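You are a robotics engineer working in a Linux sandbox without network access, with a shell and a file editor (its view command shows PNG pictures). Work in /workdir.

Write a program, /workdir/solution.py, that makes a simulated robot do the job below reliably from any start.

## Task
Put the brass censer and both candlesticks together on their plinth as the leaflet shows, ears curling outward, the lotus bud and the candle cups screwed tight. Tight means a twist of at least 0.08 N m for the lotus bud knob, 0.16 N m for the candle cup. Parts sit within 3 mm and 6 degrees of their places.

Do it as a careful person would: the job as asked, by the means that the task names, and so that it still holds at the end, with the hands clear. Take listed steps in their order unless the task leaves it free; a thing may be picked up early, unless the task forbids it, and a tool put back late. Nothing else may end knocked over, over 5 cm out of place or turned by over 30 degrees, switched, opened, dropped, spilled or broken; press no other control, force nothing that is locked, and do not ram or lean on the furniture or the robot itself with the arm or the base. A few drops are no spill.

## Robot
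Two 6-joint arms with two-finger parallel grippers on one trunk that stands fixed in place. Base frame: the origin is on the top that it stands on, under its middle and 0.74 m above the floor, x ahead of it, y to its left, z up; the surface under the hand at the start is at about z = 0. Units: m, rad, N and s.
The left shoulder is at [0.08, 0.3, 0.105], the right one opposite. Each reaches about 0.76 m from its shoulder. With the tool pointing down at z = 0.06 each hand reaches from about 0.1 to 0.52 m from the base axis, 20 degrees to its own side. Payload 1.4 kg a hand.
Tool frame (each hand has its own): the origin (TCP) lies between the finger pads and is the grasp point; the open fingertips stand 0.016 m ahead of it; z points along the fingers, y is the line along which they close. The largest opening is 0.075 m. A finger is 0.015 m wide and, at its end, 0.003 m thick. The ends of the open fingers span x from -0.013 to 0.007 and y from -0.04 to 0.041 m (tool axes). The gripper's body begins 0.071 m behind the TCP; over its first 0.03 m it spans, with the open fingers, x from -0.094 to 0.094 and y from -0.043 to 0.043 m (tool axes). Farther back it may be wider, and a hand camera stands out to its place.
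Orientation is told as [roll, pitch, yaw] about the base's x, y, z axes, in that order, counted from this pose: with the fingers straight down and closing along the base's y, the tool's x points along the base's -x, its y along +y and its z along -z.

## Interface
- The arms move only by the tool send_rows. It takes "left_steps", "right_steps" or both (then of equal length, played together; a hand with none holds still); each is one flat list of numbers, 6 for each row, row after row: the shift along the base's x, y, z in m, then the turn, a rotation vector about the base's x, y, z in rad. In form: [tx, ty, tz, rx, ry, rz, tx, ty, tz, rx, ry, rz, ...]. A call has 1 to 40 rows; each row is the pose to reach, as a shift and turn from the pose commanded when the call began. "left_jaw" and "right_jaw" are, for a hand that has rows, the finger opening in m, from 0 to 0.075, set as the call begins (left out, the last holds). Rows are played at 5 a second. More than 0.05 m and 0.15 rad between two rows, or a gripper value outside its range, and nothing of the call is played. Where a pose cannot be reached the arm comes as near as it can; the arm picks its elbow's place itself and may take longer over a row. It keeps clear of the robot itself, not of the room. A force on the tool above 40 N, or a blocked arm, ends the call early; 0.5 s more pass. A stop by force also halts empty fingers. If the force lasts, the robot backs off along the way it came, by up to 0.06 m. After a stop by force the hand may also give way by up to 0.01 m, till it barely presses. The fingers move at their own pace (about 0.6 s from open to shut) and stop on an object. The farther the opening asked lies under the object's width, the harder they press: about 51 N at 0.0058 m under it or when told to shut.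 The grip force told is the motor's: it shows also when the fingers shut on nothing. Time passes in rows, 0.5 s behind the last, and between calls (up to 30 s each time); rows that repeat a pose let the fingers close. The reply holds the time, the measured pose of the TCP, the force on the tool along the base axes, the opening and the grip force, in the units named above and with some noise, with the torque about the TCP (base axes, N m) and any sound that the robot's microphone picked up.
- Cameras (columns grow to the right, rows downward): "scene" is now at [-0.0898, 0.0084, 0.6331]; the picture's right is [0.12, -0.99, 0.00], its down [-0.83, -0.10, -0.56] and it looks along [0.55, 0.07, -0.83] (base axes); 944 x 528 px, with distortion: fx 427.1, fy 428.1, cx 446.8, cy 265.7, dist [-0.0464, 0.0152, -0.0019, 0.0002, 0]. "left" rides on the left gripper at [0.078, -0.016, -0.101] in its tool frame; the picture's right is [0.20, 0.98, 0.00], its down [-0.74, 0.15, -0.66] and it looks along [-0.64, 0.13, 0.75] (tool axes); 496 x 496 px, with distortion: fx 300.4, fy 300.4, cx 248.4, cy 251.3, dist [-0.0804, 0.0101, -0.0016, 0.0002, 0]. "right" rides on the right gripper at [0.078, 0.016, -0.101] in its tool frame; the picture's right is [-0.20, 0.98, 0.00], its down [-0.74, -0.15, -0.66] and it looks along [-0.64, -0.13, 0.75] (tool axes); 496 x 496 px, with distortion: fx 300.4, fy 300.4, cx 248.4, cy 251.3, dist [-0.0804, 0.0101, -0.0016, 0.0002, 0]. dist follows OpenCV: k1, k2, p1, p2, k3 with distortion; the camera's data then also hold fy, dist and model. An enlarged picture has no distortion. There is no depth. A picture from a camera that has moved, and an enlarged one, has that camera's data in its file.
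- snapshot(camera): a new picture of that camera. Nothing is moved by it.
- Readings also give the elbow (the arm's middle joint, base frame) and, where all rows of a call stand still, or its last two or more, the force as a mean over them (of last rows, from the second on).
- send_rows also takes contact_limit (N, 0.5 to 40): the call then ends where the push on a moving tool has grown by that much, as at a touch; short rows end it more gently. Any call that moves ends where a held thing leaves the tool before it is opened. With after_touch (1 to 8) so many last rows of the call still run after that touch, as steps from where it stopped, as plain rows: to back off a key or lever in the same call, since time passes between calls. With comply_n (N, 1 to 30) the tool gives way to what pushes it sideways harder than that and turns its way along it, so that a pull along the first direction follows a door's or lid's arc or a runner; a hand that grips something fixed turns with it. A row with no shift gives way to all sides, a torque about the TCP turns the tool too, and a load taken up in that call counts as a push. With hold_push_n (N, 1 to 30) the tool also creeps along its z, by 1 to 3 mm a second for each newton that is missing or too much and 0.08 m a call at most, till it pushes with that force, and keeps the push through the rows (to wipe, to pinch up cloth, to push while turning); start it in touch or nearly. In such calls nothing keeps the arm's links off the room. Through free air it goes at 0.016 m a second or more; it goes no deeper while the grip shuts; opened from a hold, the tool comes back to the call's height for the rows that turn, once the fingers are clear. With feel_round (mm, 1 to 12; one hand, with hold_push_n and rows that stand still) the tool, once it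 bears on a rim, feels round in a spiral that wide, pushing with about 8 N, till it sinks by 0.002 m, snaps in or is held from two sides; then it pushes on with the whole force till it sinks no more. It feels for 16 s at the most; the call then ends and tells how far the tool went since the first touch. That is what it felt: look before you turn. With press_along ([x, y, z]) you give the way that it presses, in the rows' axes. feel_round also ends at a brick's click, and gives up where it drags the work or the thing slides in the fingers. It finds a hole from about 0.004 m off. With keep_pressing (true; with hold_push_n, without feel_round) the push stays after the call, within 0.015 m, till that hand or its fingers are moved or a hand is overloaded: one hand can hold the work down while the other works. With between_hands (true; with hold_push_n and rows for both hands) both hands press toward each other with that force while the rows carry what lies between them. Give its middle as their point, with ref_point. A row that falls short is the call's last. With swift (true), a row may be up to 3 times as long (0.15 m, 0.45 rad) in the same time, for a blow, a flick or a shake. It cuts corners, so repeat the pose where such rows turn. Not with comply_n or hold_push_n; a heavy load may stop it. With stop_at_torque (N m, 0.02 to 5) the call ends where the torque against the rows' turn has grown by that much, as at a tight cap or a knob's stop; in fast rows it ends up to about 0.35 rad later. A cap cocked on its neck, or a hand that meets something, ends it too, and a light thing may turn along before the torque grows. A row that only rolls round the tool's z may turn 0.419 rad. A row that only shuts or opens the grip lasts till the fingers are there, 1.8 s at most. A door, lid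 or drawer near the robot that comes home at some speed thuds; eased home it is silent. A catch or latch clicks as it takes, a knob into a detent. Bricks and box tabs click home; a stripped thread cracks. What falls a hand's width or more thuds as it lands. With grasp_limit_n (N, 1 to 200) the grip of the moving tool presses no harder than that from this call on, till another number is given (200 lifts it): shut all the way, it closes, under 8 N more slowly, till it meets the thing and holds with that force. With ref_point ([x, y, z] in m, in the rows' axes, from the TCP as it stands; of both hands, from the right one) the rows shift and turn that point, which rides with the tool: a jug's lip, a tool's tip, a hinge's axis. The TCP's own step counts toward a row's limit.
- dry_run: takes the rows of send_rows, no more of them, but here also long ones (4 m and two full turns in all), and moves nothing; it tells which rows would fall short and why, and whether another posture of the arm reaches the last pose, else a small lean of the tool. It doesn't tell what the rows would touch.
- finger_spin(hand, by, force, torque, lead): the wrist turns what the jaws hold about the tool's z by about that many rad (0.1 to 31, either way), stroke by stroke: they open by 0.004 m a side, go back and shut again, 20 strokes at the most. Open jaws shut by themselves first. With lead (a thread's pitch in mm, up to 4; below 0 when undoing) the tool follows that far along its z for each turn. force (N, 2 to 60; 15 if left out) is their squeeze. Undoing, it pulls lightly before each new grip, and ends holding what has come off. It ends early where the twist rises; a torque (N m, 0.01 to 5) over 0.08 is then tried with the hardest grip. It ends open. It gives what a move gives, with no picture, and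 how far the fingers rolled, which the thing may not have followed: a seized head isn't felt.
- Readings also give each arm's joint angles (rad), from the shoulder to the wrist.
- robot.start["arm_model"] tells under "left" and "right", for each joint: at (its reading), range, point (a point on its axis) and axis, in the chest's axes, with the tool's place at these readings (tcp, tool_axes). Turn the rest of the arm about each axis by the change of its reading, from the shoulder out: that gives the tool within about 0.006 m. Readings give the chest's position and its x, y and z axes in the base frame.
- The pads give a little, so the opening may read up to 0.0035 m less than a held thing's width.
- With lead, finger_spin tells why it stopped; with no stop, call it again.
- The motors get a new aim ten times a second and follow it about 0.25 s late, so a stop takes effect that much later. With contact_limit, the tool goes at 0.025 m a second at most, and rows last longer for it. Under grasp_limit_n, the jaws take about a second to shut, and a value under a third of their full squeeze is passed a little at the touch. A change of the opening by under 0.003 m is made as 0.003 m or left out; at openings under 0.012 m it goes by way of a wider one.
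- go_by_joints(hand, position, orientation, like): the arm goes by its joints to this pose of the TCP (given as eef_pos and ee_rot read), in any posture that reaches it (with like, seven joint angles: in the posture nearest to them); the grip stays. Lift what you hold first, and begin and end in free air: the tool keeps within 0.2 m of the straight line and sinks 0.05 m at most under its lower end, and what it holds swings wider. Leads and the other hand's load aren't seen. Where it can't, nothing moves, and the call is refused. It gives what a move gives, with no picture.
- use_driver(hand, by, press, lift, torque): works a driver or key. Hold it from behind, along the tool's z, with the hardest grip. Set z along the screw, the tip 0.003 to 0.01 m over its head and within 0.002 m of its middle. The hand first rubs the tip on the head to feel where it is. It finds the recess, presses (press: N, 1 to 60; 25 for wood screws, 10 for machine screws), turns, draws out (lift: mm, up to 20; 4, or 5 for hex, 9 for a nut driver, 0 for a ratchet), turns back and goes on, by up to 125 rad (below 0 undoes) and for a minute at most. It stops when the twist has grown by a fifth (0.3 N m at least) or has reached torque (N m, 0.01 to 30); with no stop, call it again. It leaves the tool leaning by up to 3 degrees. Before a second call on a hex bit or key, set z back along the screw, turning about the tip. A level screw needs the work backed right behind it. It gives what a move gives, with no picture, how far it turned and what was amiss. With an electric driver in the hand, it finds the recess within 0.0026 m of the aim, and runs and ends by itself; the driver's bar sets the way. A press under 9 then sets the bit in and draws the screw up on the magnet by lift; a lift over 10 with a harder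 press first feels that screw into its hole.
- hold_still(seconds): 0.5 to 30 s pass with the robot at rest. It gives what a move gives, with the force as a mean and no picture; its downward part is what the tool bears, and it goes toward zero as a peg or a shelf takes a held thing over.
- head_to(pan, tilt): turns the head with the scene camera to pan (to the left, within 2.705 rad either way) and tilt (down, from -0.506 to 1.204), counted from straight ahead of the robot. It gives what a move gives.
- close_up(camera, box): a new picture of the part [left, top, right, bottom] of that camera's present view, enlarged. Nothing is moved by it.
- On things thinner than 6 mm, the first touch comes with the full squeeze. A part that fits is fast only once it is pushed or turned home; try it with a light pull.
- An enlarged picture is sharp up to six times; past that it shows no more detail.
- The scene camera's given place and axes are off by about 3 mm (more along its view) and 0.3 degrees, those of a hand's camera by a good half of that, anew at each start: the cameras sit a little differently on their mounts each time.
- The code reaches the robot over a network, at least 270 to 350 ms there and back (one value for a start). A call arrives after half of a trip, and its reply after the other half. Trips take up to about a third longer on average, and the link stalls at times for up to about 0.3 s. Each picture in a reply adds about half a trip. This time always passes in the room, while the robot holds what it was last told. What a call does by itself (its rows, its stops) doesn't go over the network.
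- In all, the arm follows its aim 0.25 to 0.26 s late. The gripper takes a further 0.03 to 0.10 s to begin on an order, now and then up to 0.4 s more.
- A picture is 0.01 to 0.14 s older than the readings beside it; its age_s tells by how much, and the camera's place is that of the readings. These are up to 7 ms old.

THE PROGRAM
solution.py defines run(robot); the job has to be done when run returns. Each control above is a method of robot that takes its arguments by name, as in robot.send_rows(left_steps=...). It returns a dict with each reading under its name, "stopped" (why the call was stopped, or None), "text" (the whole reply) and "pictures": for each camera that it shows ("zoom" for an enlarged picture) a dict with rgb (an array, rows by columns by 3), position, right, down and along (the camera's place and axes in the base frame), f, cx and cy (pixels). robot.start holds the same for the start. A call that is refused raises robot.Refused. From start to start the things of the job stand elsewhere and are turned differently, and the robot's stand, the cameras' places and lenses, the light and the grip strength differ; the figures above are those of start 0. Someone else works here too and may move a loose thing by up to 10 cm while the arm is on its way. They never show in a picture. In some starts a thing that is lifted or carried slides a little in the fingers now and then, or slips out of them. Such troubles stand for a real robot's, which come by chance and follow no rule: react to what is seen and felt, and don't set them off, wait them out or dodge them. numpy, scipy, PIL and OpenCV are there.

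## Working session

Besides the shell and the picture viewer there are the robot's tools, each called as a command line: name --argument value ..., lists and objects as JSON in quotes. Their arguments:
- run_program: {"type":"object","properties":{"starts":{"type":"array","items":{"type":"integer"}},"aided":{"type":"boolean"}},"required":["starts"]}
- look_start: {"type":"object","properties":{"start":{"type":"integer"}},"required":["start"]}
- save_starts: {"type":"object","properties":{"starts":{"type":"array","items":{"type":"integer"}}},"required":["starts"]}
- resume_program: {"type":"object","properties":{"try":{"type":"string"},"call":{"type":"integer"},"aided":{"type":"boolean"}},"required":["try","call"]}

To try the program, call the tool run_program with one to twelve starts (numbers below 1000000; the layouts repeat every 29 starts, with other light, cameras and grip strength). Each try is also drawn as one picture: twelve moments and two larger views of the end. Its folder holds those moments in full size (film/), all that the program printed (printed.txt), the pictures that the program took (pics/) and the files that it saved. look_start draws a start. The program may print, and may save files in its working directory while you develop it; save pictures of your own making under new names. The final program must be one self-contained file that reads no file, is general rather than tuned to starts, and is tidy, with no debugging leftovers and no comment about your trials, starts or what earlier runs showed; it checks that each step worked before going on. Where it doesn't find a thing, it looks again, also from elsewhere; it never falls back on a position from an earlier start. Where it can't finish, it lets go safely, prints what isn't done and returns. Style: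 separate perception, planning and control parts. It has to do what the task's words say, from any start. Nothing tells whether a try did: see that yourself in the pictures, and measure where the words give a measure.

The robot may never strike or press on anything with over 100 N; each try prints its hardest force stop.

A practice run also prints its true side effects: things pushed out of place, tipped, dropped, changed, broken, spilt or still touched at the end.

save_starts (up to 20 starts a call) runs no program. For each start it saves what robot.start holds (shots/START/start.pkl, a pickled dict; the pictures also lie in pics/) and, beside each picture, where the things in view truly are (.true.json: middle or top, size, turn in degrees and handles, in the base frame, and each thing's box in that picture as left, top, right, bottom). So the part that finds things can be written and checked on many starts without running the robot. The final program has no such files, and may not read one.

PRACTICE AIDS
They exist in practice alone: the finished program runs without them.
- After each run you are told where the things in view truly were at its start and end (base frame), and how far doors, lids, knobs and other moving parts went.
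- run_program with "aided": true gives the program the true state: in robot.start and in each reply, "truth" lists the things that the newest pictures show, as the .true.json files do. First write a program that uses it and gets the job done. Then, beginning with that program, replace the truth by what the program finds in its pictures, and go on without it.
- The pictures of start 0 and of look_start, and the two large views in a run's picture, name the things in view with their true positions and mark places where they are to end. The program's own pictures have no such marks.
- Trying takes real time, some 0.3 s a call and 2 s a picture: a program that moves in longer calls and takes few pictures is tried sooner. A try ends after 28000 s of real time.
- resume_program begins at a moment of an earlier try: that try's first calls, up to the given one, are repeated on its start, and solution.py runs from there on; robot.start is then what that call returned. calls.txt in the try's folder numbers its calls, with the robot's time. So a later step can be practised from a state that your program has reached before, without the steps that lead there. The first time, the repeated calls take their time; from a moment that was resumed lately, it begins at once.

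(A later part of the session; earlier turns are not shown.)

View /workdir/runs/036_start159/film.png

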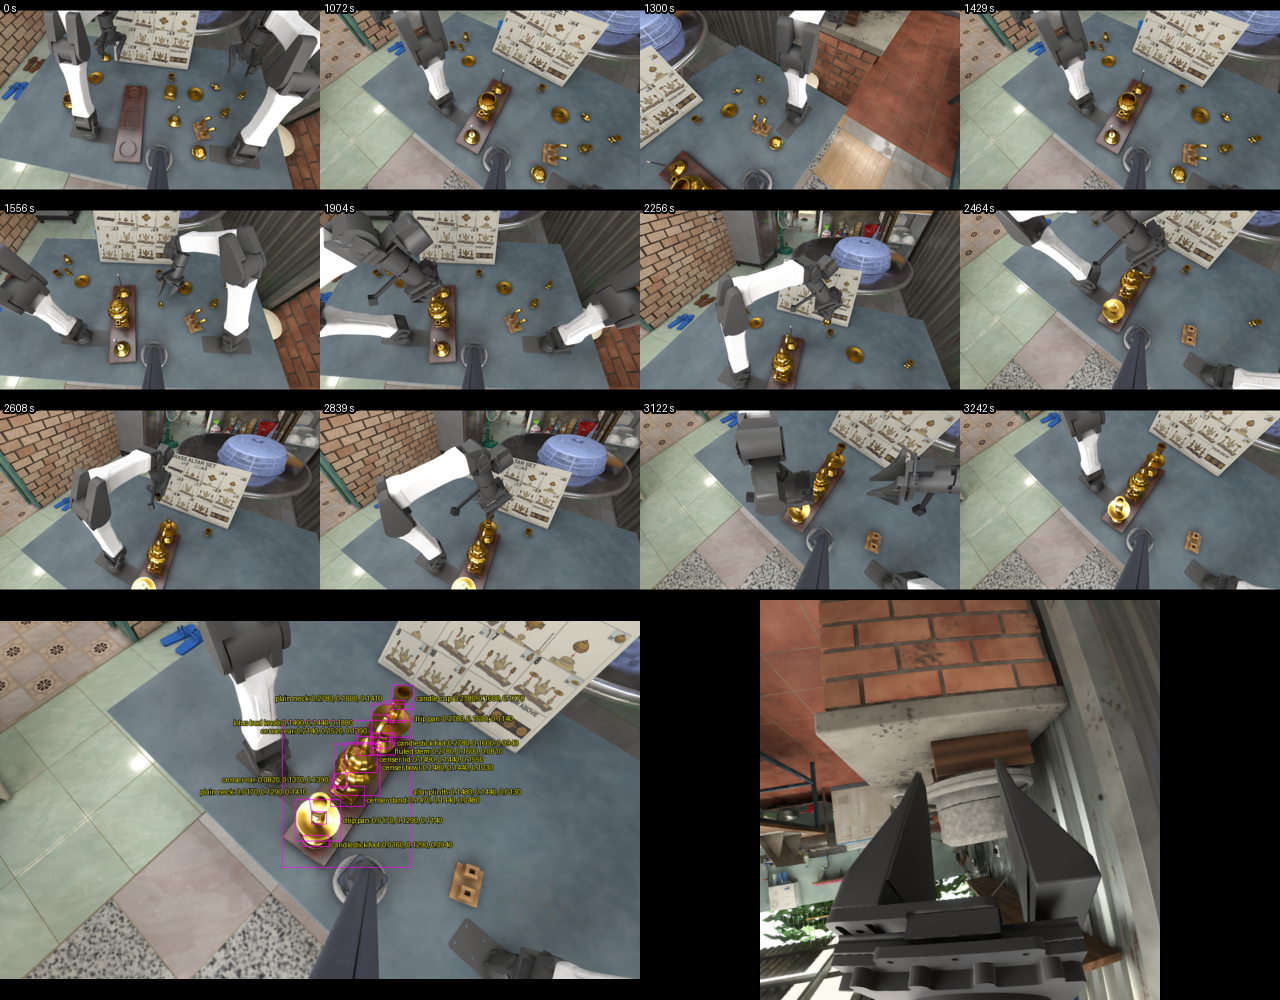

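```bash
cd /workdir && cat src/56_planner.py; cat src/55_grasp.py
```

```text
# =============================================================================
# Planning: the next move
# =============================================================================

def parked(arm):
    """Joint angles with the hand out to its side, above all parts."""
    heading = 1.3 * arm.sign
    return arm.backward(tool_pose([*arm.base[:2] + 0.34 * turn(2, heading)[:2, 0], 0.27], heading, 0.7))


def best_lookout(arm, lens, mount, eye, places, weights, scene, rng):
    """The raised posture in which the head (at eye) and the hand's camera see the most weight of places.

    Returns that weight, the posture, and the weight of each place as the head sees it.
    """
    q = rng.uniform([-2.2, -1.2, 0.8, 0, 0.3, -1.9], [2.2, 0.9, 2.9, 1.45, 2.8, 1.9], (6000, 6))
    tools = arm.forward(q)
    q = q[(abs(tools[:, 2, 3] - scene.floor() - 0.1) < 0.06) & (tools[:, 2, 2] < -0.5) & (tools[:, 0, 3] > 0)]
    q = q[arm.margin(q) > 0.08][:400]
    q = q[clearance(arm, q, WIDE_OPEN, scene.things(), floor=scene.floor()) > 0.025][:150]
    lens, choices = copy.copy(lens), [(0.0, parked(arm), weights)]
    for angles in q:
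        frames = arm.true_frames(angles)
        bodies, lens.pose = robot_bodies(arm.side, frames, WIDE_OPEN), frames[6] @ mount
        by_head = weights * ~hidden(eye, places, bodies, 8 * MM)
        seen = np.maximum(0.7 * by_head, weights * well_seen(lens, places, bodies[3:])).sum()
        choices.append((seen, angles, by_head))
    return max(choices, key=lambda choice: choice[0])


def best_watch(arm, lens, mount, width, subjects, things, rival, busy, floor, rng):
    """The posture in which an idle hand's camera best shows some bodies; None if none does.

    It is to look level, and across the sight of the other hand's camera at rival. busy has the
    other arm's bodies in each posture that it is to take; the first is the one to see past.
    """
    point = subjects[0].pose[:3, 3]
    q = rng.uniform([-1.5, -1.0, 0.6, -0.6, 0.3, -1.9], [2.4, 1.3, 2.8, 1.45, 2.8, 1.9], (40000, 6))
    tools = arm.forward(q)
    local, sights = apply(inverse(tools @ mount), point), point - apply(tools, mount[:3, 3])
    merits = (norm(np.cross(unit(sights), unit(point - rival))) * norm(unit(sights)[:, :2])
              / (1 + (norm(sights) / 0.45) ** 4))
    merits *= ((norm(local[:, :2]) < 0.6 * local[:, 2]) & (norm(tools[:, :2, 3] - point[:2]) > 0.13)
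               & (tools[:, 2, 3] > 0.1) & (tools[:, 2, 2] < -0.3) & (tools[:, 0, 3] > 0.05) & (arm.margin(q) > 0.08))
    kept = np.argsort(-merits * rng.uniform(0.3, 1, len(q)))[:400]
    kept = kept[merits[kept] > 0]
    kept = kept[clearance(arm, q[kept], width, things + subjects + sum(busy, []), floor=floor) > 0.034][:40]
    choices = [(0.03, None)]
    for index in kept:
        frames = arm.true_frames(q[index])
        view = lens.zoomed(frames[6] @ mount, point, 0.16)
        others = subjects + things + busy[0] + robot_bodies(arm.side, frames, width)[:3]
        outlines = [Outline(view, body, [other for other in others if other is not body], 120) for body in subjects]
        shares = [min(1.0, 1.4 * len(outline) / outline.whole) for outline in outlines]
        choices.append((merits[index] * shares[0] * shares[1] ** 0.5, q[index]))
    return max(choices, key=lambda choice: choice[0])[1]


class Move:
    """A part is taken with a grasp, to go to a seat; with no seat, to a place where it lies better."""

    def __init__(self, part, grasp, seat, cost=0.0):
        self.part, self.grasp, self.seat, self.cost, self.tries = part, grasp, seat, cost, 0


class Planner:
    """Chooses which part goes next, with which hand and grasp, and by what way."""

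    EASY, HARD, DETOUR = 7.0, 13.0, 3.0

    def __init__(self, arms, scene, rng):
        self.arms, self.scene, self.rng = arms, scene, rng
        self.shunned, self.missed = [], collections.Counter()

    @contextlib.contextmanager
    def trying(self, side, tool):
        """Shuns a hand's tool pose from now on if there is trouble with it."""
        self.shunned.append((side, tool))
        yield
        self.shunned.pop()

    @contextlib.contextmanager
    def trying_in_air(self, hold):
        """Makes a hold dearer for handovers from now on if there is trouble with it."""
        self.missed[hold] += 1
        yield
        self.missed[hold] -= 1

    def in_air(self, grasps):
        """The grasps that reach far enough around a part to take it from the other hand."""
        return [Grasp(grasp.side, grasp.hold, grasp.pose, grasp.cost + 2 * self.missed[grasp.hold])
                for grasp in grasps if grasp.hold.depth > 3 * MM]

    def spot(self, shape, pose, rise, without=(), **details):
        others = {OTHER[side]: robot_bodies(side, arm.frames(parked(arm)), WIDE_OPEN)
                  for side, arm in self.arms.items()}
        return Spot(shape, pose, rise, self.scene.things(without), others, shunned=self.shunned, **details)

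    def source(self, part, strict=1.0):
        spot = self.spot(part.shape, part.pose, 35 * MM, [part], part=part, strict=strict)
        spot.rise = max([spot.rise] + [body.box[:, 2].max() - part.pose[2, 3] + HOVER for body in spot.brushed])
        return spot

    def target(self, seat, without=(), strict=1.0):
        return self.spot(seat.shape, seat.pose, seat.entry + HOVER, without, seat=seat, strict=strict)

    def blocks(self, part, seat):
        """Whether a loose part is in the way of what goes into a seat."""
        poses = np.array([seat.raised(height) for height in np.linspace(0, seat.entry + HOVER, 4)])
        return gaps_between([(poses, seat.shape.clusters[0], 0.0)], [part]).min() < 2 * MM

    def next_move(self, seats):
        """The first move toward filling one of the seats, which all take the same shape."""
        parts = [part for part in self.scene.loose if part.shape is seats[0].shape]
        for part in self.scene.loose:
            if blocked := [seat for seat in seats if self.blocks(part, seat)]:
                parts, seats = [part], [seat for seat in blocked if seat.shape is part.shape]
        if not parts:
            raise Trouble(f"no {seats[0].shape.name} is to be seen")
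        sources, target = [self.source(part) for part in parts], functools.cache(self.target)
        pairs = [(source, target(seat, (source.part,) * int(norm(source.pose[:2, 3] - seat.pose[:2, 3]) < 0.16)))
                 for source in sources for seat in seats]
        direct = {pair: direct_grasp(self.arms, *pair) for pair in pairs}
        cost = {(a, b): direct[a, b].cost if direct[a, b] else 20 + 5 * norm(a.pose[:3, 3] - b.pose[:3, 3])
                for a, b in pairs}

        def with_twin(pair):
            twin_costs = [cost[a, b] for a, b in pairs if a is not pair[0] and b.seat is not pair[1].seat]
            return 1.001 * cost[pair] + sum(twin_costs)

        moves = []
        for source, target in sorted(pairs, key=with_twin):
            grasp = direct[source, target]
            moves.append(grasp and Move(source.part, grasp, target.seat, grasp.cost))
            if not grasp or grasp.cost > self.EASY:
                moves.append(self.by_relay(source, target))
                if not moves[-1] or moves[-1].cost > self.HARD:
                    moves.append(self.by_handover(source, target))
            if (move := cheapest(moves)) and move.cost < self.HARD:
                return move
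        move = cheapest(moves + [self.out_of_a_corner(part, seats) for part in parts])
        if not move:
            raise Trouble(f"no hand can get at the {parts[0].shape.name}")
        return move

    def out_of_a_corner(self, part, seats):
        """A move that only sees to getting hold of a part, however narrowly."""
        source = self.source(part, 0.35)
        grasps = [grasp for arm in self.arms.values() for grasp in source.grasps(arm)]
        seat = min(seats, key=lambda seat: norm(seat.pose[:2, 3] - part.pose[:2, 3]), default=None)
        extra = self.HARD * (1 + part.times_taken + source.snug)
        return cheapest([Move(part, grasp, seat, grasp.cost + extra + self.rng.random()) for grasp in grasps])

    def by_relay(self, source, target):
        """A move to a place on the table where the part stands, or lies as now, and can be gripped anew."""
        if source.shape is EAR:
            return None
        users = [[arm for arm in self.arms.values() if np.isfinite(spot.table(arm)).any()] for spot in (source, target)]
        lying = [rest for rest in source.shape.rests if abs(rest[2, 2] - source.pose[2, 2]) < 0.1 < 1 - abs(rest[2, 2])]
        places, best = self.free_places(source.part, users)[:10] if all(users) else (), None
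        for rest, place in itertools.product([np.eye(4)] + lying[:1], places):
            for pose in source.shape.turned(rest, 60 * DEG):
                seat = Seat(source.shape, offset=shift(*place) @ pose)
                first = direct_grasp(self.arms, source, self.target(seat, [source.part]))
                second = first and direct_grasp(self.arms, self.spot(source.shape, seat.pose, 35 * MM, [source.part]),
                                                target)
                if second:
                    best = cheapest([best, Move(source.part, first, seat, first.cost + second.cost + self.DETOUR)])
            if best and best.cost < self.EASY + self.DETOUR:
                break
        return best

    @staticmethod
    def ways_to_pass(part, ways):
        """The bud leaves little room for two hands, so it is passed only when setting it down has not helped."""
        return ways if part.shape is not KNOB or part.times_taken > 2 else []

    def by_handover(self, source, target):
        """A move that passes the part from hand to hand, once if that will do."""
        things = self.scene.things([source.part])
        for way in self.ways_to_pass(source.part, [self.pass_once] + [self.pass_twice] * 2):
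            handovers = [way(source.grasps(arm), target, things, 2 * LEAST_GAP) for arm in self.arms.values()]
            if handover := cheapest(handovers):
                return Move(source.part, handover.giving, target.seat, handover.cost + self.DETOUR)
        return None

    def handover(self, grip, seat):
        """The next handover that the gripped part needs to reach a seat; None if repeated draws find none."""
        givings, things = [Grasp(grip.side, grip.hold, inverse(grip.pose))], self.scene.things()
        targets = self.target(seat), self.target(seat, strict=0.6)
        ways = self.ways_to_pass(grip.part, [self.pass_once] * 3 + [self.pass_twice] * 4)
        return next(filter(None, (way(givings, target, things, LEAST_GAP) for target in targets for way in ways)), None)

    def pass_once(self, givings, target, things, room):
        """The best handover from one of a hand's grasps to one that serves at the target."""
        takings = self.in_air(target.grasps(self.arms[OTHER[givings[0].side]])) if givings else []
        return cheapest(handovers(self.arms, givings, takings, things, room, self.rng))

    def pass_twice(self, givings, target, things, room):
        """The best handover after which the part can be handed back in a grasp that serves at the target."""
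        takings = self.in_air(target.grasps(self.arms[givings[0].side])) if givings else []
        if not takings:
            return None
        pairs = roomy_pairs(givings, self.in_air(free_grasps(target.shape, OTHER[givings[0].side])), room, self.rng)
        between = list(dict.fromkeys(taking for _, taking, _ in pairs))
        onward = handovers(self.arms, between, takings, things, 2 * LEAST_GAP, self.rng)
        between = [Grasp(back.giving.side, back.giving.hold, back.giving.pose, back.cost) for back in onward]
        return cheapest(handovers(self.arms, givings, between, things, room, self.rng))

    def free_places(self, part, users):
        """Places on the table with room for a part, well apart; first those handy to an arm of each group."""
        places = level_grid((0.05, 0.52), (-0.7, 0.7), 0.02, 0.0).reshape(-1, 3)
        places = places[(places[:, :2] @ self.scene.table[:, :2].T + self.scene.table[:, 2]).max(1) < 0]
        room = np.min([body.shape.distance(apply(inverse(body.pose), places + 0.015 * UP))
                       for body in self.scene.things([part]) + [POST_BODY]], 0) - part.shape.high[0]
        costs = (0.03 / np.maximum(room, MM)) ** 2
        for arms in users:
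            costs += np.min([((norm(places[:, :2] - arm.base[:2]) - 0.35) / 0.15) ** 4 for arm in arms], 0)
        chosen = []
        for index in np.argsort(costs):
            if room[index] > 0.012 and all(norm(places[index] - other) > 0.05 for other in chosen):
                chosen.append(places[index])
        return chosen

    def place_to_rest(self, grip):
        """A seat on the table where the gripped part can be left: as it stands or lies, or else as it is held."""
        shape, arm = grip.part.shape, self.arms[grip.side]
        places = self.free_places(grip.part, [[arm], [arm], [self.arms[OTHER[grip.side]]]])[:12]
        held = [tool_pose([0, 0, 0], 0, tilt) @ turn(2, roll) @ grip.pose
                for tilt in (0, 0.5, 1) for roll in (0, 1.5, -1.5)]
        held = [shift(*-apply(pose, shape.centre)[:2], -apply(pose, shape.corners)[:, 2].min()) @ pose for pose in held]
        lying, held = (sorted(rests, key=lambda rest: apply(rest, shape.centre)[2]) for rests in (shape.rests, held))
        rests = lying[:2] + [np.eye(4)] if shape is EAR else [np.eye(4)] + lying[:2]
        for rest, place in itertools.product(rests + held, places):
            for pose in self.rng.permutation(shape.turned(rest, 30 * DEG)):
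                seat = Seat(shape, offset=shift(*place) @ pose)
                room = gaps_between([(seat.pose[None], shape.clusters[0], 0.0)], self.scene.things())[0]
                if room > 0.01 and self.target(seat).spin_for(arm, grip):
                    return seat
        raise Trouble(f"there is no place to set the {shape.name} down")

    def stroke(self, seat, press, longest):
        spot = self.spot(seat.shape, seat.pose, 0.0, [seat.part])
        return cheapest([best_stroke(arm, spot, press, longest) for arm in self.arms.values()])


# =============================================================================
# Planning: grasps
# =============================================================================

LEAST_GAP = 4 * MM
JOINT_MARGIN = 0.035
BACK_OFF = 40 * MM
HOVER = 8 * MM
AZIMUTH_STEP = AZIMUTHS[1]


def strain(arm, q, gaps, strict=1.0):
    """A cost that grows as gaps get narrow and joints near their ends."""
    margin = arm.margin(q)
    cost = (6 * MM / np.maximum(gaps, MM)) ** 2 + 0.04 / np.maximum(margin, 0.01) + 0.1 * q[..., 5] ** 2
    return np.where((gaps >= strict * LEAST_GAP) & (margin >= strict * JOINT_MARGIN), cost, np.inf)


def clockwise(costs, steps):
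    """For each azimuth (the last axis), the costs of it and of the next steps clockwise."""
    return np.array([np.roll(costs, step, -1) for step in range(steps + 1)])


class Spot:
    """A pose that a part is taken from or put at, with what each arm can do there.

    The part goes straight up from it by rise. others gives for each side the bodies of the
    other arm. At a seat the part may be turned to any way in which it looks the same, and
    the hand must be able to give a screwed part its first turn. shunned are the hands and tool
    poses with which something went wrong before. strict scales the gaps and margins asked for.
    """

    def __init__(self, shape, pose, rise, things, others, seat=None, part=None, shunned=(), strict=1.0):
        self.shape, self.pose, self.rise, self.seat, self.part = shape, pose, rise, seat, part
        self.shunned, self.strict = shunned, strict
        self.brushed = [body for body in things if body.shape.holds and norm(body.pose[:2, 3] - pose[:2, 3]) < 0.01]
        self.obstacles = {side: [b for b in things if b not in self.brushed] + others[side] for side in SIDES}
        self.screwed, self.snug = bool(seat and seat.twist), bool(part and post_under(part))
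        every = max(1, round(shape.period / AZIMUTH_STEP)) if seat else len(AZIMUTHS)
        self.turns = np.arange(0, len(AZIMUTHS), every)
        self.tables = {}

    def gaps(self, arm, q, hold, opened):
        width = hold.width if not opened else hold.parting if self.seat else hold.opening
        own = [Body(self.shape, self.pose)] * opened
        return clearance(arm, q, width, self.obstacles[arm.side] + own * hold.slanted, None, self.brushed + own)

    def stages(self, arm, hold, tools):
        """Tool poses on the way to and from the part, each with whether the hand is open there.

        The shut hand goes straight up, and the open hand backs off along its fingers, in the last stage all the way.
        """
        sway = self.seat.sway if self.seat else 0.0
        heights = np.r_[self.rise, np.arange(0.02, self.rise - 0.005, 0.025), [0.0] * bool(sway)]
        shut = [(arm.eased(shift(z=up) @ tools, self.pose[:3, 3] + up * UP, sway * up), False) for up in heights]
        opened = [(arm.eased(tools @ shift(z=-back), apply(self.pose, hold.point), sway * back), True)
                  for back in (0, BACK_OFF / 2, BACK_OFF)]
        return opened[:2] + shut + opened[2:]

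    def costs(self, arm, hold, tools, strict=1.0):
        """Cost of taking or leaving the part with each tool pose; inf where it can't be done."""
        stages = self.stages(arm, hold, tools)
        costs = np.where((tools[:, 2, 2] < -0.2) & (not (self.snug and hold.slanted)), 0.0, np.inf)
        for poses, _ in stages[:3]:
            live = np.flatnonzero(costs < np.inf)
            costs[live[arm.margin(arm.backward(poses[live])) < -0.1]] = np.inf
        for poses, opened in stages:
            live, own = np.flatnonzero(costs < np.inf), np.full(len(costs), np.inf)
            q = arm.solve(poses[live], rounds=2)
            reached = arm.margin(q) >= 0
            if reached.any():
                own[live[reached]] = strain(arm, q[reached], self.gaps(arm, q[reached], hold, opened), strict)
            costs = np.maximum(costs, np.minimum(own, 3) if poses is stages[-1][0] else own)
        weight = np.cross(self.pose[:3, :3] @ (self.shape.centre - hold.point), self.shape.mass * GRAVITY * UP)
        costs += np.nan_to_num(10 * abs(tools[:, :3, 1] @ weight))
        if self.seat:
            mirror = [1, arm.sign, 1]
            sight = unit(apply(inverse(tools), self.pose[:3, 3]) - LENS * mirror) @ (LENS_AXIS * mirror)
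            costs += np.nan_to_num(np.arccos(np.minimum(sight, 1)) / (27 * DEG)) ** 6
        for side, tool in self.shunned:
            if side == arm.side:
                apart = norm(tools[:, :3, 3] - tool[:3, 3])
                costs += 1.0 * (apart < 0.04) + 3 * (apart + 0.05 * abs(tools - tool)[:, :3, :3].max((1, 2)) < 0.03)
        return costs

    def with_first_turn(self, costs):
        """Costs by azimuth, with those of going on clockwise from there if the part is screwed."""
        if not self.screwed:
            return costs
        return np.min([clockwise(costs, steps).max(0) + extra for steps, extra in ((2, 3), (4, 0.4), (7, 0))], 0)

    def table(self, arm):
        """Cost of each grasp, by hold, lean and azimuth."""
        if arm.side not in self.tables:
            costs = np.array([hold.cost + self.costs(arm, hold, (self.pose @ grasps).reshape(-1, 4, 4), self.strict)
                              for hold, grasps in zip(self.shape.holds, self.shape.grasps)])
            costs = self.with_first_turn(costs.reshape(self.shape.grasps.shape[:3]))
            self.tables[arm.side] = (np.min([np.roll(costs, -k, 2) for k in self.turns], 0)
                                     + 0.25 * (LEANS[:, None] - 27 * DEG) ** 2)
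        return self.tables[arm.side]

    def grasp(self, side, costs, flat_index):
        index = np.unravel_index(flat_index, costs.shape)
        return Grasp(side, self.shape.holds[index[0]], self.shape.grasps[index], costs[index])

    def grasps(self, arm):
        """All grasps that work here."""
        costs = self.table(arm)
        return [self.grasp(arm.side, costs, index) for index in np.flatnonzero(np.isfinite(costs))]

    def spin_for(self, arm, grip):
        """The best turn of a gripped part here, and how far the hand can go on clockwise; None if none works."""
        costs = self.costs(arm, grip.hold, self.pose @ turn(2, AZIMUTHS) @ inverse(grip.pose), strict=0.4)
        reach = np.cumprod(np.isfinite(clockwise(costs, 8)), 0).sum(0) - 1
        total = self.with_first_turn(costs)
        best = self.turns[total[self.turns].argmin()]
        return (AZIMUTHS[best], reach[best] * AZIMUTH_STEP) if np.isfinite(total[best]) else None


class Grasp:
    """A way for one hand to grip a part; pose is the tool's in the part's frame."""

    def __init__(self, side, hold, pose, cost=0.0):
        self.side, self.hold, self.pose, self.cost = side, hold, pose, cost


def direct_grasp(arms, source, target):
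    """The cheapest grasp that serves at both spots; None if there is none."""
    grasps = []
    for side, arm in arms.items():
        near = max(norm(spot.pose[:2, 3] - arm.base[:2]) for spot in (source, target)) < 0.74
        if near and np.isfinite(source.table(arm)).any():
            costs = source.table(arm) + target.table(arm)
            grasps.append(source.grasp(side, costs, costs.argmin()))
    return cheapest(grasps)


def cheapest(choices):
    return min((c for c in choices if c and np.isfinite(c.cost)), key=lambda choice: choice.cost, default=None)


class Stroke:
    """A way to turn a seated part: a grasp at azimuth 0, and the azimuths to come in at, begin at and end at."""

    def __init__(self, grasp, entry, begin, end, cost):
        self.grasp, self.entry, self.begin, self.end, self.cost = grasp, entry, begin, end, cost


def best_stroke(arm, spot, press, longest):
    """The best stroke of one arm that can press down with press (N), of longest steps at most."""
    hold, grasps = spot.shape.holds[0], spot.shape.grasps[0]
    tools = (spot.pose @ grasps).reshape(-1, 4, 4)
    q = arm.solve(tools, rounds=2)
    live = np.flatnonzero((arm.margin(q) > 0) & (tools[:, 2, 2] < -0.2))
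    if not len(live):
        return None
    q = q[live]
    aims = q + arm.lead(q, np.zeros(3), -press * UP)
    robot = [body for body in spot.obstacles[arm.side] if body.shape.look == "robot"]
    pressable = (arm.margin(aims) > 0.015) & (clearance(arm, aims, hold.width, robot) > 2 * LEAST_GAP)
    costs = np.full(len(tools), np.inf)
    costs[live] = np.where(pressable, strain(arm, q, spot.gaps(arm, q, hold, True)), np.inf)
    costs, entries = costs.reshape(grasps.shape[:2]), spot.costs(arm, hold, tools).reshape(grasps.shape[:2])
    strokes = []
    for steps in range(2, longest + 1):
        ways_in = clockwise(entries, steps)
        total = clockwise(costs, steps).max(0) + 0.3 * ways_in.min(0) + 2 * LEANS[:, None] ** 2 + 25 / steps
        lean, begin = np.unravel_index(total.argmin(), total.shape)
        azimuths = (begin - np.array([ways_in[:, lean, begin].argmin(), 0, steps])) * AZIMUTH_STEP
        strokes.append(Stroke(Grasp(arm.side, hold, grasps[lean, 0]), *azimuths, total.min()))
    return cheapest(strokes)


class Handover:
    """A part passes from one hand to the other, with the giving tool at a pose in the air."""

    def __init__(self, giving, taking, tool, cost):
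        self.giving, self.taking, self.tool, self.cost = giving, taking, tool, cost


def hand_gaps(pairs):
    """Least gaps between two hands at one part, as the second comes in and shuts, and the first leaves."""
    gaps = np.empty(len(pairs))
    for holds in {(a.hold, b.hold) for a, b in pairs}:
        chosen = [i for i, (a, b) in enumerate(pairs) if (a.hold, b.hold) == holds]
        first, second = (np.array([pairs[i][k].pose for i in chosen]) for k in (0, 1))
        giver, taker = pairs[0][0].side, pairs[0][1].side
        stages = [stage for back in (shift(), shift(z=-BACK_OFF / 2), shift(z=-BACK_OFF))
                  for stage in ((first, holds[0].width, second @ back, holds[1].opening),
                                (first @ back, holds[0].opening, second, holds[1].width))]
        stages += [(first, holds[0].width, second, holds[1].width)]
        gaps[chosen] = np.min([gaps_between(sum(hand_movers(taker, b, b_width), []), hand_bodies(giver, a, a_width))
                               for a, a_width, b, b_width in stages], 0)
    return gaps


def free_grasps(shape, side):
    """All grasps of a part in the air in which only the fingertips come near it."""
    grasps = []
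    for hold, poses in zip(shape.holds, shape.grasps):
        poses = poses[:, hold.fits].reshape(-1, 4, 4)
        hands = [hand_movers(side, poses @ shift(z=-back), hold.opening) for back in (0, BACK_OFF / 2)]
        gaps = np.min([gaps_between(tips * hold.slanted + rest, [Body(shape, shift())]) for tips, rest in hands], 0)
        grasps += [Grasp(side, hold, pose, hold.cost + (6 * MM / gap) ** 2)
                   for pose, gap in zip(poses, gaps) if gap > LEAST_GAP]
    return grasps


def roomy_pairs(givings, takings, room, rng):
    """Some pairs of grasps that leave room (m) between the hands, with their costs; the cheapest first."""
    pairs = list(itertools.product(givings, takings))
    pairs = [pairs[i] for i in rng.permutation(len(pairs))[:1000]]
    return sorted([(a, b, a.cost + b.cost + (10 * MM / gap) ** 2) for (a, b), gap in zip(pairs, hand_gaps(pairs))
                   if gap > room], key=lambda pair: pair[2])


def handovers(arms, givings, takings, things, room, rng):
    """Some handovers that work, from giving grasps to taking ones."""
    pairs = roomy_pairs(givings, takings, room, rng)[:60]
    if not pairs:
        return []
    giver, taker = arms[pairs[0][0].side], arms[pairs[0][1].side]
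    q = rng.uniform([0.3, -0.7, 0.9, -0.6, 0.5, -1.8], [1.4, 0.6, 2.4, 1.4, 2.6, 1.8], (30000, 6))
    tools = giver.forward(q)
    q = q[(abs(tools[:, :3, 3] - [0.33, 0, 0.28]) < [0.1, 0.13, 0.06]).all(1) & (tools[:, 2, 2] < 0.2)]
    which = rng.integers(0, len(pairs), len(q))
    tools = giver.frames(q, giver.true_links)[6]
    reaching = tools @ np.array([inverse(a.pose) @ b.pose for a, b, _ in pairs])[which]
    margins = np.min([arm.margin(arm.solve(poses @ shift(z=-back), rounds=1))
                      for arm, poses in ((giver, tools), (taker, reaching)) for back in (0, BACK_OFF)], 0)
    costs = np.array([cost for _, _, cost in pairs])[which] + 0.3 / np.maximum(margins, 1e-3) + reaching[:, 2, 2]
    kept = [i for i in np.argsort(costs)[:80] if margins[i] > 0.12]
    if not kept:
        return []
    q, other = q[kept], taker.solve(reaching[kept], rounds=2)
    for arm, own, far_arm, far in ((giver, q, taker, other), (taker, other, giver, q)):
        limbs = robot_bodies(far_arm.side, far_arm.frames(far, far_arm.true_links), 0.0)[3:]
        costs[kept] += strain(arm, own, clearance(arm, own, 0.03, things + limbs) / 3)
    return [Handover(*pairs[which[i]][:2], tools[i], costs[i]) for i in kept if np.isfinite(costs[i])]
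```

```bash
cd /workdir && cat src/50_plan.py; cat src/10_arm.py; cat dev/few.py; cat dev/mk.sh; ls runs | grep -E "start(14|43|72|101|159)$"
```

```text
# =============================================================================
# Planning: ways that keep clear
# =============================================================================

FAR = 0.04
JOINT_WEIGHTS = np.array([0.35, 0.3, 0.3, 0.18, 0.15, 0.07])
POST_BODY, MOUNTS_BODY = Body(POST, np.eye(4)), Body(MOUNTS, np.eye(4))


def gaps_between(movers, bodies):
    """Least distance from moving groups of points to bodies, for each of n cases; FAR at most.

    A mover is (n poses, cluster, allowance). A body's pose is one pose, or one for each case.
    """
    middles = np.array([apply(poses, cluster[0]) for poses, cluster, _ in movers])
    radii = np.array([cluster[1] for _, cluster, _ in movers])[:, None]
    gaps = np.full(middles.shape[1], FAR)
    for body in bodies:
        back = inverse(body.pose)
        local = np.einsum("...ij,...j->...i", back[..., :3, :3], middles) + back[..., :3, 3]
        near = norm(local - np.clip(local, body.shape.low, body.shape.high)) - radii < gaps
        for index in np.flatnonzero(near.any(1)):
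            poses, (_, _, points), allowance = movers[index]
            cases = np.flatnonzero(near[index] & (gaps > 0))
            relative = (back if back.ndim == 2 else back[cases]) @ poses[cases]
            gaps[cases] = np.minimum(gaps[cases], body.shape.distance(apply(relative, points)).min(1) + allowance)
    return gaps


def hand_movers(side, tools, width):
    """The fingertips, and the rest of the hand, as movers. A narrow slot between the fingers counts as solid."""
    fingers = [(tools @ shift(y=sign * width / 2), FINGERS[sign].clusters) for sign in (-1, 1)]
    slot = [(tools, FINGERS[1].clusters)] * int(width < 15 * MM)
    return ([(poses, clusters[0], 2.5 * MM) for poses, clusters in fingers],
            [(poses, cluster, MM) for poses, clusters in fingers + slot for cluster in clusters[1:]]
            + [(tools, cluster, -MM) for cluster in PALMS[side].clusters])


def clearance(arm, q, width, obstacles, grip=None, brushed=(), floor=0.0):
    """Least gap between the arm (with what it grips) and everything else, for each row of q.

    The fingertips may come near brushed bodies. The hand has to stay above floor. Gaps to the
    shoulders and upper arms count for less, as the robot keeps a margin there.
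    """
    frames = arm.frames(q, arm.true_links)
    tips, hand = hand_movers(arm.side, frames[6], width)
    load = [(frames[6] @ grip.pose, grip.part.shape.clusters[0], 0.0)] if grip else []
    limbs = [(frames[joint], cluster, -4 * MM) for joint in (1, 2, 3) for cluster in LIMBS[joint].clusters]
    stout = [body for body in obstacles if body.shape in LIMBS[:2]]
    to_stout = np.minimum(gaps_between(tips + hand + load, stout + [Body(LIMBS[j], frames[j]) for j in (0, 1)]),
                          gaps_between(tips + hand, [MOUNTS_BODY]))
    gaps = np.min([gaps_between(tips + hand + load + limbs, [POST_BODY] + [b for b in obstacles if b not in stout]),
                   to_stout * abs(to_stout) / FAR, gaps_between(limbs, stout)], 0)
    if brushed:
        gaps = np.minimum(gaps, gaps_between(hand, brushed))
    for movers, level in ((tips + hand + load, floor), (limbs, 0.0)):
        for poses, (middle, radius, points), allowance in movers:
            low = np.flatnonzero(apply(poses, middle)[:, 2] - radius - level < gaps)
            heights = poses[low, 2, :3] @ points.T + poses[low, 2, 3:] - level
            gaps[low] = np.minimum(gaps[low], heights.min(1, initial=1) + allowance)
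    return gaps


class Router:
    """Finds a way for one arm through joint space that keeps clear of obstacles.

    If both ends have the hand above floor, it stays there all the way.
    """

    GAPS = np.array([22, 22, 20, 18, 16, 14, 12, 10, 8, 7]) * MM

    def __init__(self, arm, start, goal, width, obstacles, grip=None, floor=0.0):
        self.arm, self.grip, self.ends = arm, grip, np.array([start, goal])
        floor *= clearance(arm, self.ends, width, [], grip, floor=floor).min() > 0.01
        self.gaps = lambda q: clearance(arm, q, width, obstacles, grip, floor=floor)
        self.end_gaps, self.end_points = self.gaps(self.ends), arm.forward(self.ends)[:, :3, 3]

    def clear(self, q, wanted):
        """Which postures keep the wanted gap; less will do near the two ends."""
        away = norm(self.arm.forward(q)[:, None, :3, 3] - self.end_points)
        roomy = self.gaps(q) >= np.minimum(wanted, (0.8 * self.end_gaps - MM + 0.15 * away).min(1))
        return roomy & (self.arm.margin(q) >= min(0.0, self.arm.margin(self.ends).min()))

    def clear_lines(self, starts, ends, wanted):
        """Which straight ways are clear; each is tried ever more finely."""
        good, pieces = np.ones(len(starts), bool), 2
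        lengths = (abs(ends - starts) * JOINT_WEIGHTS).sum(1)
        while len(live := np.flatnonzero(good & (lengths > 0.007 * pieces))):
            shares = np.arange(1, pieces, 2)[:, None, None] / pieces
            q = starts[live] + shares * (ends - starts)[live]
            good[live] = self.clear(q.reshape(-1, 6), wanted).reshape(q.shape[:2]).all(0)
            pieces *= 2
        return good

    def lengths(self, nodes):
        """Cost of the way between any two postures; tipping a heavy load counts too."""
        lengths = norm((nodes[:, None] - nodes) * JOINT_WEIGHTS) + 0.03
        if self.grip:
            downs = (self.arm.forward(nodes) @ self.grip.pose)[:, 2, :3]
            tipping = np.minimum(norm(downs - downs[0]), norm(downs - downs[1])) * self.grip.part.shape.mass
            lengths += tipping[:, None] + tipping
        return lengths

    def waypoints(self, wildness, reached, rng):
        """Random postures to try; the wilder ones fold the arm, or branch off from those reached so far."""
        count = int(40 * wildness)
        branches = np.concatenate([nodes[rng.integers(0, len(nodes), count // 2)] for nodes in reached])
        branches += rng.normal(size=branches.shape) * rng.uniform(0.01, 0.08, (len(branches), 1)) / JOINT_WEIGHTS ** 0.8
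        return np.r_[waypoints_between(self.arm, self.ends, 50, wildness, rng),
                     waypoints_near(self.arm, self.ends, 16, rng), folded_waypoints(self.arm, self.ends, count, rng),
                     branches[self.arm.margin(branches) > 0.05]]

    @staticmethod
    def shortcuts(far, lengths, tried):
        """The untried pairs of postures that promise the shortest way, given how far each is from the two ends."""
        guess = np.where(np.isfinite(far), far, lengths[:2] + 1)
        through = guess[0][:, None] + lengths + guess[1]
        through[tried | (np.isinf(far[0])[:, None] & np.isinf(far[1]))] = np.inf
        order = np.argsort(through, axis=None)[:70]
        return np.unravel_index(order[through.flat[order] < far[0, 1]], through.shape)

    @staticmethod
    def outposts(far, lengths, tried):
        """The nearest untried pairs of postures of which only one has been reached from an end."""
        pairs = []
        for reached in np.isfinite(far):
            steps = np.where(reached[:, None] & ~reached & ~tried, lengths, np.inf)
            shortest = steps.min(0)
            pairs += [(steps[:, node].argmin(), node) for node in np.argsort(shortest)[:50] if shortest[node] < np.inf]
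        return np.array(pairs, int).reshape(-1, 2).T

    def route(self, rng):
        """The corners of the way after its start; None if none is found."""
        nodes, good, far = self.ends, np.zeros((2, 2), bool), np.where(np.eye(2), 0, np.inf)
        for index, wanted in enumerate(self.GAPS):
            if index:
                fresh = self.waypoints(min(0.4 * index, 2), [nodes[np.isfinite(row)] for row in far], rng)
                nodes = np.r_[nodes, fresh[self.clear(fresh, wanted)]]
            lengths, good = self.lengths(nodes), np.pad(good, (0, len(nodes) - len(good)))
            tried = good | np.eye(len(nodes), dtype=bool)
            for attempt in range(8):
                far, before = dijkstra(sparse.csr_matrix(lengths * good), indices=[0, 1], return_predecessors=True)
                choose = self.outposts if attempt in (1, 2, 3, 4) and np.isinf(far[0, 1]) else self.shortcuts
                first, second = choose(far, lengths, tried)
                if attempt == 7 or not len(first):
                    break
                tried[first, second] = tried[second, first] = True
                good[first, second] = good[second, first] = self.clear_lines(nodes[first], nodes[second], wanted)
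            if np.isfinite(far[0, 1]):
                route = [before[1, 0]]
                while route[-1] != 1:
                    route.append(before[1, route[-1]])
                return nodes[route]
        return None


def waypoints_near(arm, postures, count, rng):
    """Random postures a little above or behind given ones."""
    tools = arm.forward(postures[rng.integers(0, len(postures), count)])
    tools[:, :3, 3] += (rng.normal(size=(count, 3)) * 0.015 + np.outer(rng.uniform(0, 0.07, count), UP)
                        - tools[:, :3, 2] * rng.uniform(-0.01, 0.05, (count, 1)))
    q = arm.backward(tools)
    return q[arm.margin(q) > 0.02]


def waypoints_between(arm, ends, count, wildness, rng):
    """Random postures, most of them above the ends of a way or above the way itself."""
    share = np.clip(rng.uniform(-0.7, 1.7, (count * 3, 1)), 0, 1)
    tools = arm.forward(ends[0] + share * (ends[1] - ends[0]))
    lift = rng.uniform(0.1, 1, count * 3)
    tools[:, 2, 3] += lift * np.maximum(0.2 + 0.12 * wildness - tools[:, 2, 3], 0.1 * wildness)
    outward = tools[:, :2, 3] - arm.base[:2]
    inward = np.maximum(norm(outward) - 0.22, 0) * np.maximum(rng.uniform(-1, 1, count * 3), 0) * min(2 * wildness, 1)
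    tools[:, :2, 3] += rng.normal(size=(count * 3, 2)) * 0.03 * wildness - unit(outward) * inward[:, None]
    q = arm.backward(tools)
    q[:, 3] = np.minimum(q[:, 3], JOINT_RANGE[3, 1] - 0.12)
    q[:, 3] -= rng.uniform(0, 0.4 * wildness, count * 3) * rng.integers(0, 2, count * 3)
    return q[arm.margin(q) > 0.08][:count]


def folded_waypoints(arm, ends, count, rng):
    """Random postures with the hand drawn in and raised, at headings between those of the ends of a way."""
    q = ends[0] + rng.uniform(-0.1, 1.1, (count * 6, 1)) * (ends[1] - ends[0]) + rng.normal(size=(count * 6, 6)) * 0.15
    q[:, 1:4] = rng.uniform([-1.2, 1.2, 0.5], [0, 2.6, 1.45], (count * 6, 3))
    out = arm.forward(q)[:, :3, 3] - arm.base
    return q[(arm.margin(q) > 0.08) & (norm(out[:, :2]) < 0.24) & (abs(out[:, 2] - 0.13) < 0.08)][:count]


# =============================================================================
# Models: the arms
# =============================================================================

JOINT_RANGE = np.array([[-2.583, 3.019], [-1.536, 2.059], [0.035, 3.054],
                        [-1.536, 1.536], [0.035, 3.107], [-2.059, 2.059]])
UPPER_ARM, FOREARM, FOREARM_RISE, WRIST, HAND, HAND_OFFSET = 0.264, 0.245, 0.06, 0.0739, 0.1663, 0.044
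SHOULDER_HEIGHT, SHOULDER_OFFSET = 0.1051, 0.02
STRAIGHT_ELBOW = np.arctan2(FOREARM_RISE, FOREARM)
JOINT_AXES = (2, 1, 1, 1, 0, 2)
JOINT_STIFFNESS = np.array([80.0, 80.0, 80.0, 10.0, 10.0, 10.0])
GRAVITY = 9.81
LINK_MASSES = ((1, 1.47, (0, 0, 0.13)), (2, 0.98, (-0.04, 0, 0.12)), (3, 0.47, (0, 0, 0.04)),
               (4, 0.40, (0, 0, 0.02)), (5, 0.70, (0.01, 0, 0.08)))


class Arm:
    """Kinematics of one arm: as its motors tell it, and with its calibrated errors.

    The errors are a small shift and turn before each joint and at the tool,
    then each joint's give under load, then each joint's backlash.
    """

    ERROR_MEAN = np.r_[np.zeros(4), -0.9, np.zeros(37), [0, 0.04, 0.07, 0.21, 0.35, 0.3],
                       [0.14, 0.1, 0.1, 0.15, 0.12, 0.1]] * DEG

    def __init__(self, side):
        self.side = side
        self.sign = 1 if side == "left" else -1
        self.base = np.array([0.06, 0.3 * self.sign, SHOULDER_HEIGHT])
        self.links = [shift(*self.base), shift(SHOULDER_OFFSET), shift(z=UPPER_ARM),
                      shift(-FOREARM_RISE, 0, FOREARM), shift(z=WRIST), shift(), shift(HAND_OFFSET, 0, HAND)]
        self.senses = np.array([-self.sign, 1, 1, 1, -self.sign, -self.sign])
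        self.zeros = np.array([0, 0, 0, 0, np.pi / 2, 0])
        self.set_errors(self.ERROR_MEAN)

    @staticmethod
    def error_spread():
        links = np.tile(np.r_[[0.7 * MM] * 3, [0.25 * DEG] * 3], (7, 1))
        links[0] = [6 * MM] * 3 + [0.7 * DEG] * 3
        links[6] = [2 * MM] * 3 + [0.7 * DEG] * 3
        for joint, axis in enumerate(JOINT_AXES):
            links[joint, 3 + axis] = 1.5 * DEG
        return np.r_[links.ravel(), np.array([1e-3, 0.02, 0.04, 0.1, 0.15, 0.1]) * DEG, [0.04 * DEG] * 6]

    def set_errors(self, errors):
        self.errors = np.array(errors)
        self.true_links = [link @ nudge(np.eye(4), step)
                           for link, step in zip(self.links, self.errors[:42].reshape(7, 6))]

    def frames(self, q, links=None):
        """Each joint's frame after its turn, then the tool's; q may be n x 6."""
        links = links or self.links
        angles = (np.asarray(q) - self.zeros) * self.senses
        frames, pose = [], np.eye(4)
        for joint, axis in enumerate(JOINT_AXES):
            pose = pose @ links[joint] @ turn(axis, angles[..., joint])
            frames.append(pose)
        return frames + [pose @ links[6]]

    def forward(self, q):
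        return self.frames(q)[6]

    def backward(self, pose):
        """Joint angles for one pose or many; NaN where the arm is clearly too short."""
        wrist = apply(pose, [-HAND_OFFSET, 0, -HAND]) - self.base
        heading = np.arctan2(wrist[..., 1], wrist[..., 0])
        local = turn(2, -heading) @ pose
        pitch = np.arctan2(local[..., 0, 2], local[..., 2, 2]) % (2 * np.pi)
        sway = np.arcsin(np.clip(-local[..., 1, 2], -1, 1))
        rest = turn(0, -sway) @ turn(1, -pitch) @ local
        out = norm(wrist[..., :2]) - SHOULDER_OFFSET - WRIST * np.sin(pitch)
        up = wrist[..., 2] - WRIST * np.cos(pitch)
        forearm = np.hypot(FOREARM, FOREARM_RISE)
        cosine = (out ** 2 + up ** 2 - UPPER_ARM ** 2 - forearm ** 2) / (2 * UPPER_ARM * forearm)
        bend = np.where(abs(cosine) < 1.1, np.arccos(np.clip(cosine, -1, 1)), np.nan)
        shoulder = np.arctan2(out, up) - np.arctan2(forearm * np.sin(bend), UPPER_ARM + forearm * cosine)
        elbow = bend + STRAIGHT_ELBOW
        roll = np.arctan2(rest[..., 1, 0], rest[..., 0, 0])
        return np.stack([heading, shoulder, elbow, pitch - shoulder - elbow, sway, roll], -1) * self.senses + self.zeros

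    def angles_at(self, pose, rough):
        """The joint angles that give a told pose; the rough ones where it does not tell them well."""
        q = self.backward(pose)
        return q if (abs(q - rough) < 0.05).all() else rough

    @staticmethod
    def margin(q):
        """How far joint angles are from a joint's end, a straight elbow, and a wrist over the first axis."""
        leans = np.cumsum(q[..., 1:4], -1)
        outreach = SHOULDER_OFFSET + np.sin(leans) @ [UPPER_ARM, FOREARM, WRIST] - FOREARM_RISE * np.cos(leans[..., 1])
        to_ends = np.minimum(q - JOINT_RANGE[:, 0], JOINT_RANGE[:, 1] - q).min(-1)
        margins = to_ends, 0.3 * (q[..., 2] - STRAIGHT_ELBOW - 0.18), 5 * (outreach - 0.03)
        return np.nan_to_num(np.min(margins, 0), nan=-1)

    def joint_lines(self, frames):
        axes = np.stack([f[..., :3, a] * s for f, a, s in zip(frames, JOINT_AXES, self.senses)], -2)
        return axes, np.stack([f[..., :3, 3] for f in frames[:6]], -2)

    def jacobian(self, q, point=None):
        """Step of the tool (or of a point on it) for each joint's turn, 6 x 6."""
        frames = self.frames(q)
        axes, origins = self.joint_lines(frames)
        point = frames[6][:3, 3] if point is None else point
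        return np.r_[np.cross(axes, point - origins).T, axes.T]

    def lead(self, q, point, force, moment=0.0):
        """How far each motor's aim has to lead it, to exert a force at a point in the tool's frame."""
        frames = self.frames(q)
        axes, origins = self.joint_lines(frames)
        levers = apply(frames[6], point)[..., None, :] - origins
        moments = np.cross(levers, np.asarray(force)[..., None, :]) + moment
        return (moments * axes).sum(-1) / JOINT_STIFFNESS

    def load_terms(self, q, lag, payload):
        """Gravity's torque on each joint, and the side of its backlash that it rests on."""
        frames = self.frames(q)
        axes, origins = self.joint_lines(frames)
        torque = np.zeros(np.shape(q))
        for link, mass, middle in LINK_MASSES + ((6, payload, (0, 0, 0)),):
            lever = apply(frames[link], middle)[..., None, :] - origins
            moments = GRAVITY * np.expand_dims(mass, -1) * np.cross(lever, axes)[..., 2]
            torque[..., :link + 1] += moments[..., :link + 1]
        rest = np.tanh(torque / 0.06)
        rest[..., 0] = lag
        return torque, rest

    def true_frames(self, q, lag=0.0, payload=0.0):
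        """Frames with the errors. lag (-1 to 1) is where the first joint lies in its backlash."""
        torque, rest = self.load_terms(q, lag, payload)
        return self.frames(q + self.errors[42:48] * torque + self.errors[48:] * rest, self.true_links)

    def true_pose(self, q, lag=0.0, payload=0.0):
        return self.true_frames(q, lag, payload)[6]

    def solve(self, pose, lag=0.0, payload=0.0, rounds=4):
        """Motor angles that truly bring the tool to one pose or many; NaN if none do."""
        q = self.backward(pose)
        for _ in range(rounds):
            q = self.backward(pose @ inverse(self.true_pose(q, lag, payload)) @ self.forward(q))
        return np.where(q[..., 2:3] > STRAIGHT_ELBOW + 0.06, q, np.nan)

    def eased(self, tools, pivot, most):
        """Tool poses, tipped outward about a point by most (rad) or less where the wrist would bend too far."""
        if most <= 0:
            return tools
        q = np.nan_to_num(self.solve(tools, rounds=2))
        upright = shift(*pivot) @ turn(2, q[..., 0] * self.senses[0])
        angles = np.clip((q[..., 3] - JOINT_RANGE[3, 1] + 0.07) / 0.78, 0, most)
        return upright @ turn(1, -angles) @ inverse(upright) @ tools

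    def error_jacobian(self, q, lag, point):
        """Step of a point on the tool for each of the error terms."""
        frames = self.true_frames(q, lag)
        columns = []
        for parent, link in zip([np.eye(4)] + frames[:6], self.true_links):
            frame = parent @ link
            axes = parent[:3, :3].T
            columns += [np.c_[axes, np.zeros((3, 3))], np.c_[np.cross(axes, point - frame[:3, 3]), axes]]
        by_joint = self.jacobian(q, point).T
        columns += [by_joint * term[:, None] for term in self.load_terms(q, lag, 0.0)]
        return np.vstack(columns).T


Job.TRIES_FOR_A_STEP=9
#!/bin/bash
cd /workdir; cat src/[0-8]*.py dev/rec.py "$@" > solution.py; python3 -m py_compile solution.py; date
026_start14
027_start43
030_start72
032_start101
036_start159
```

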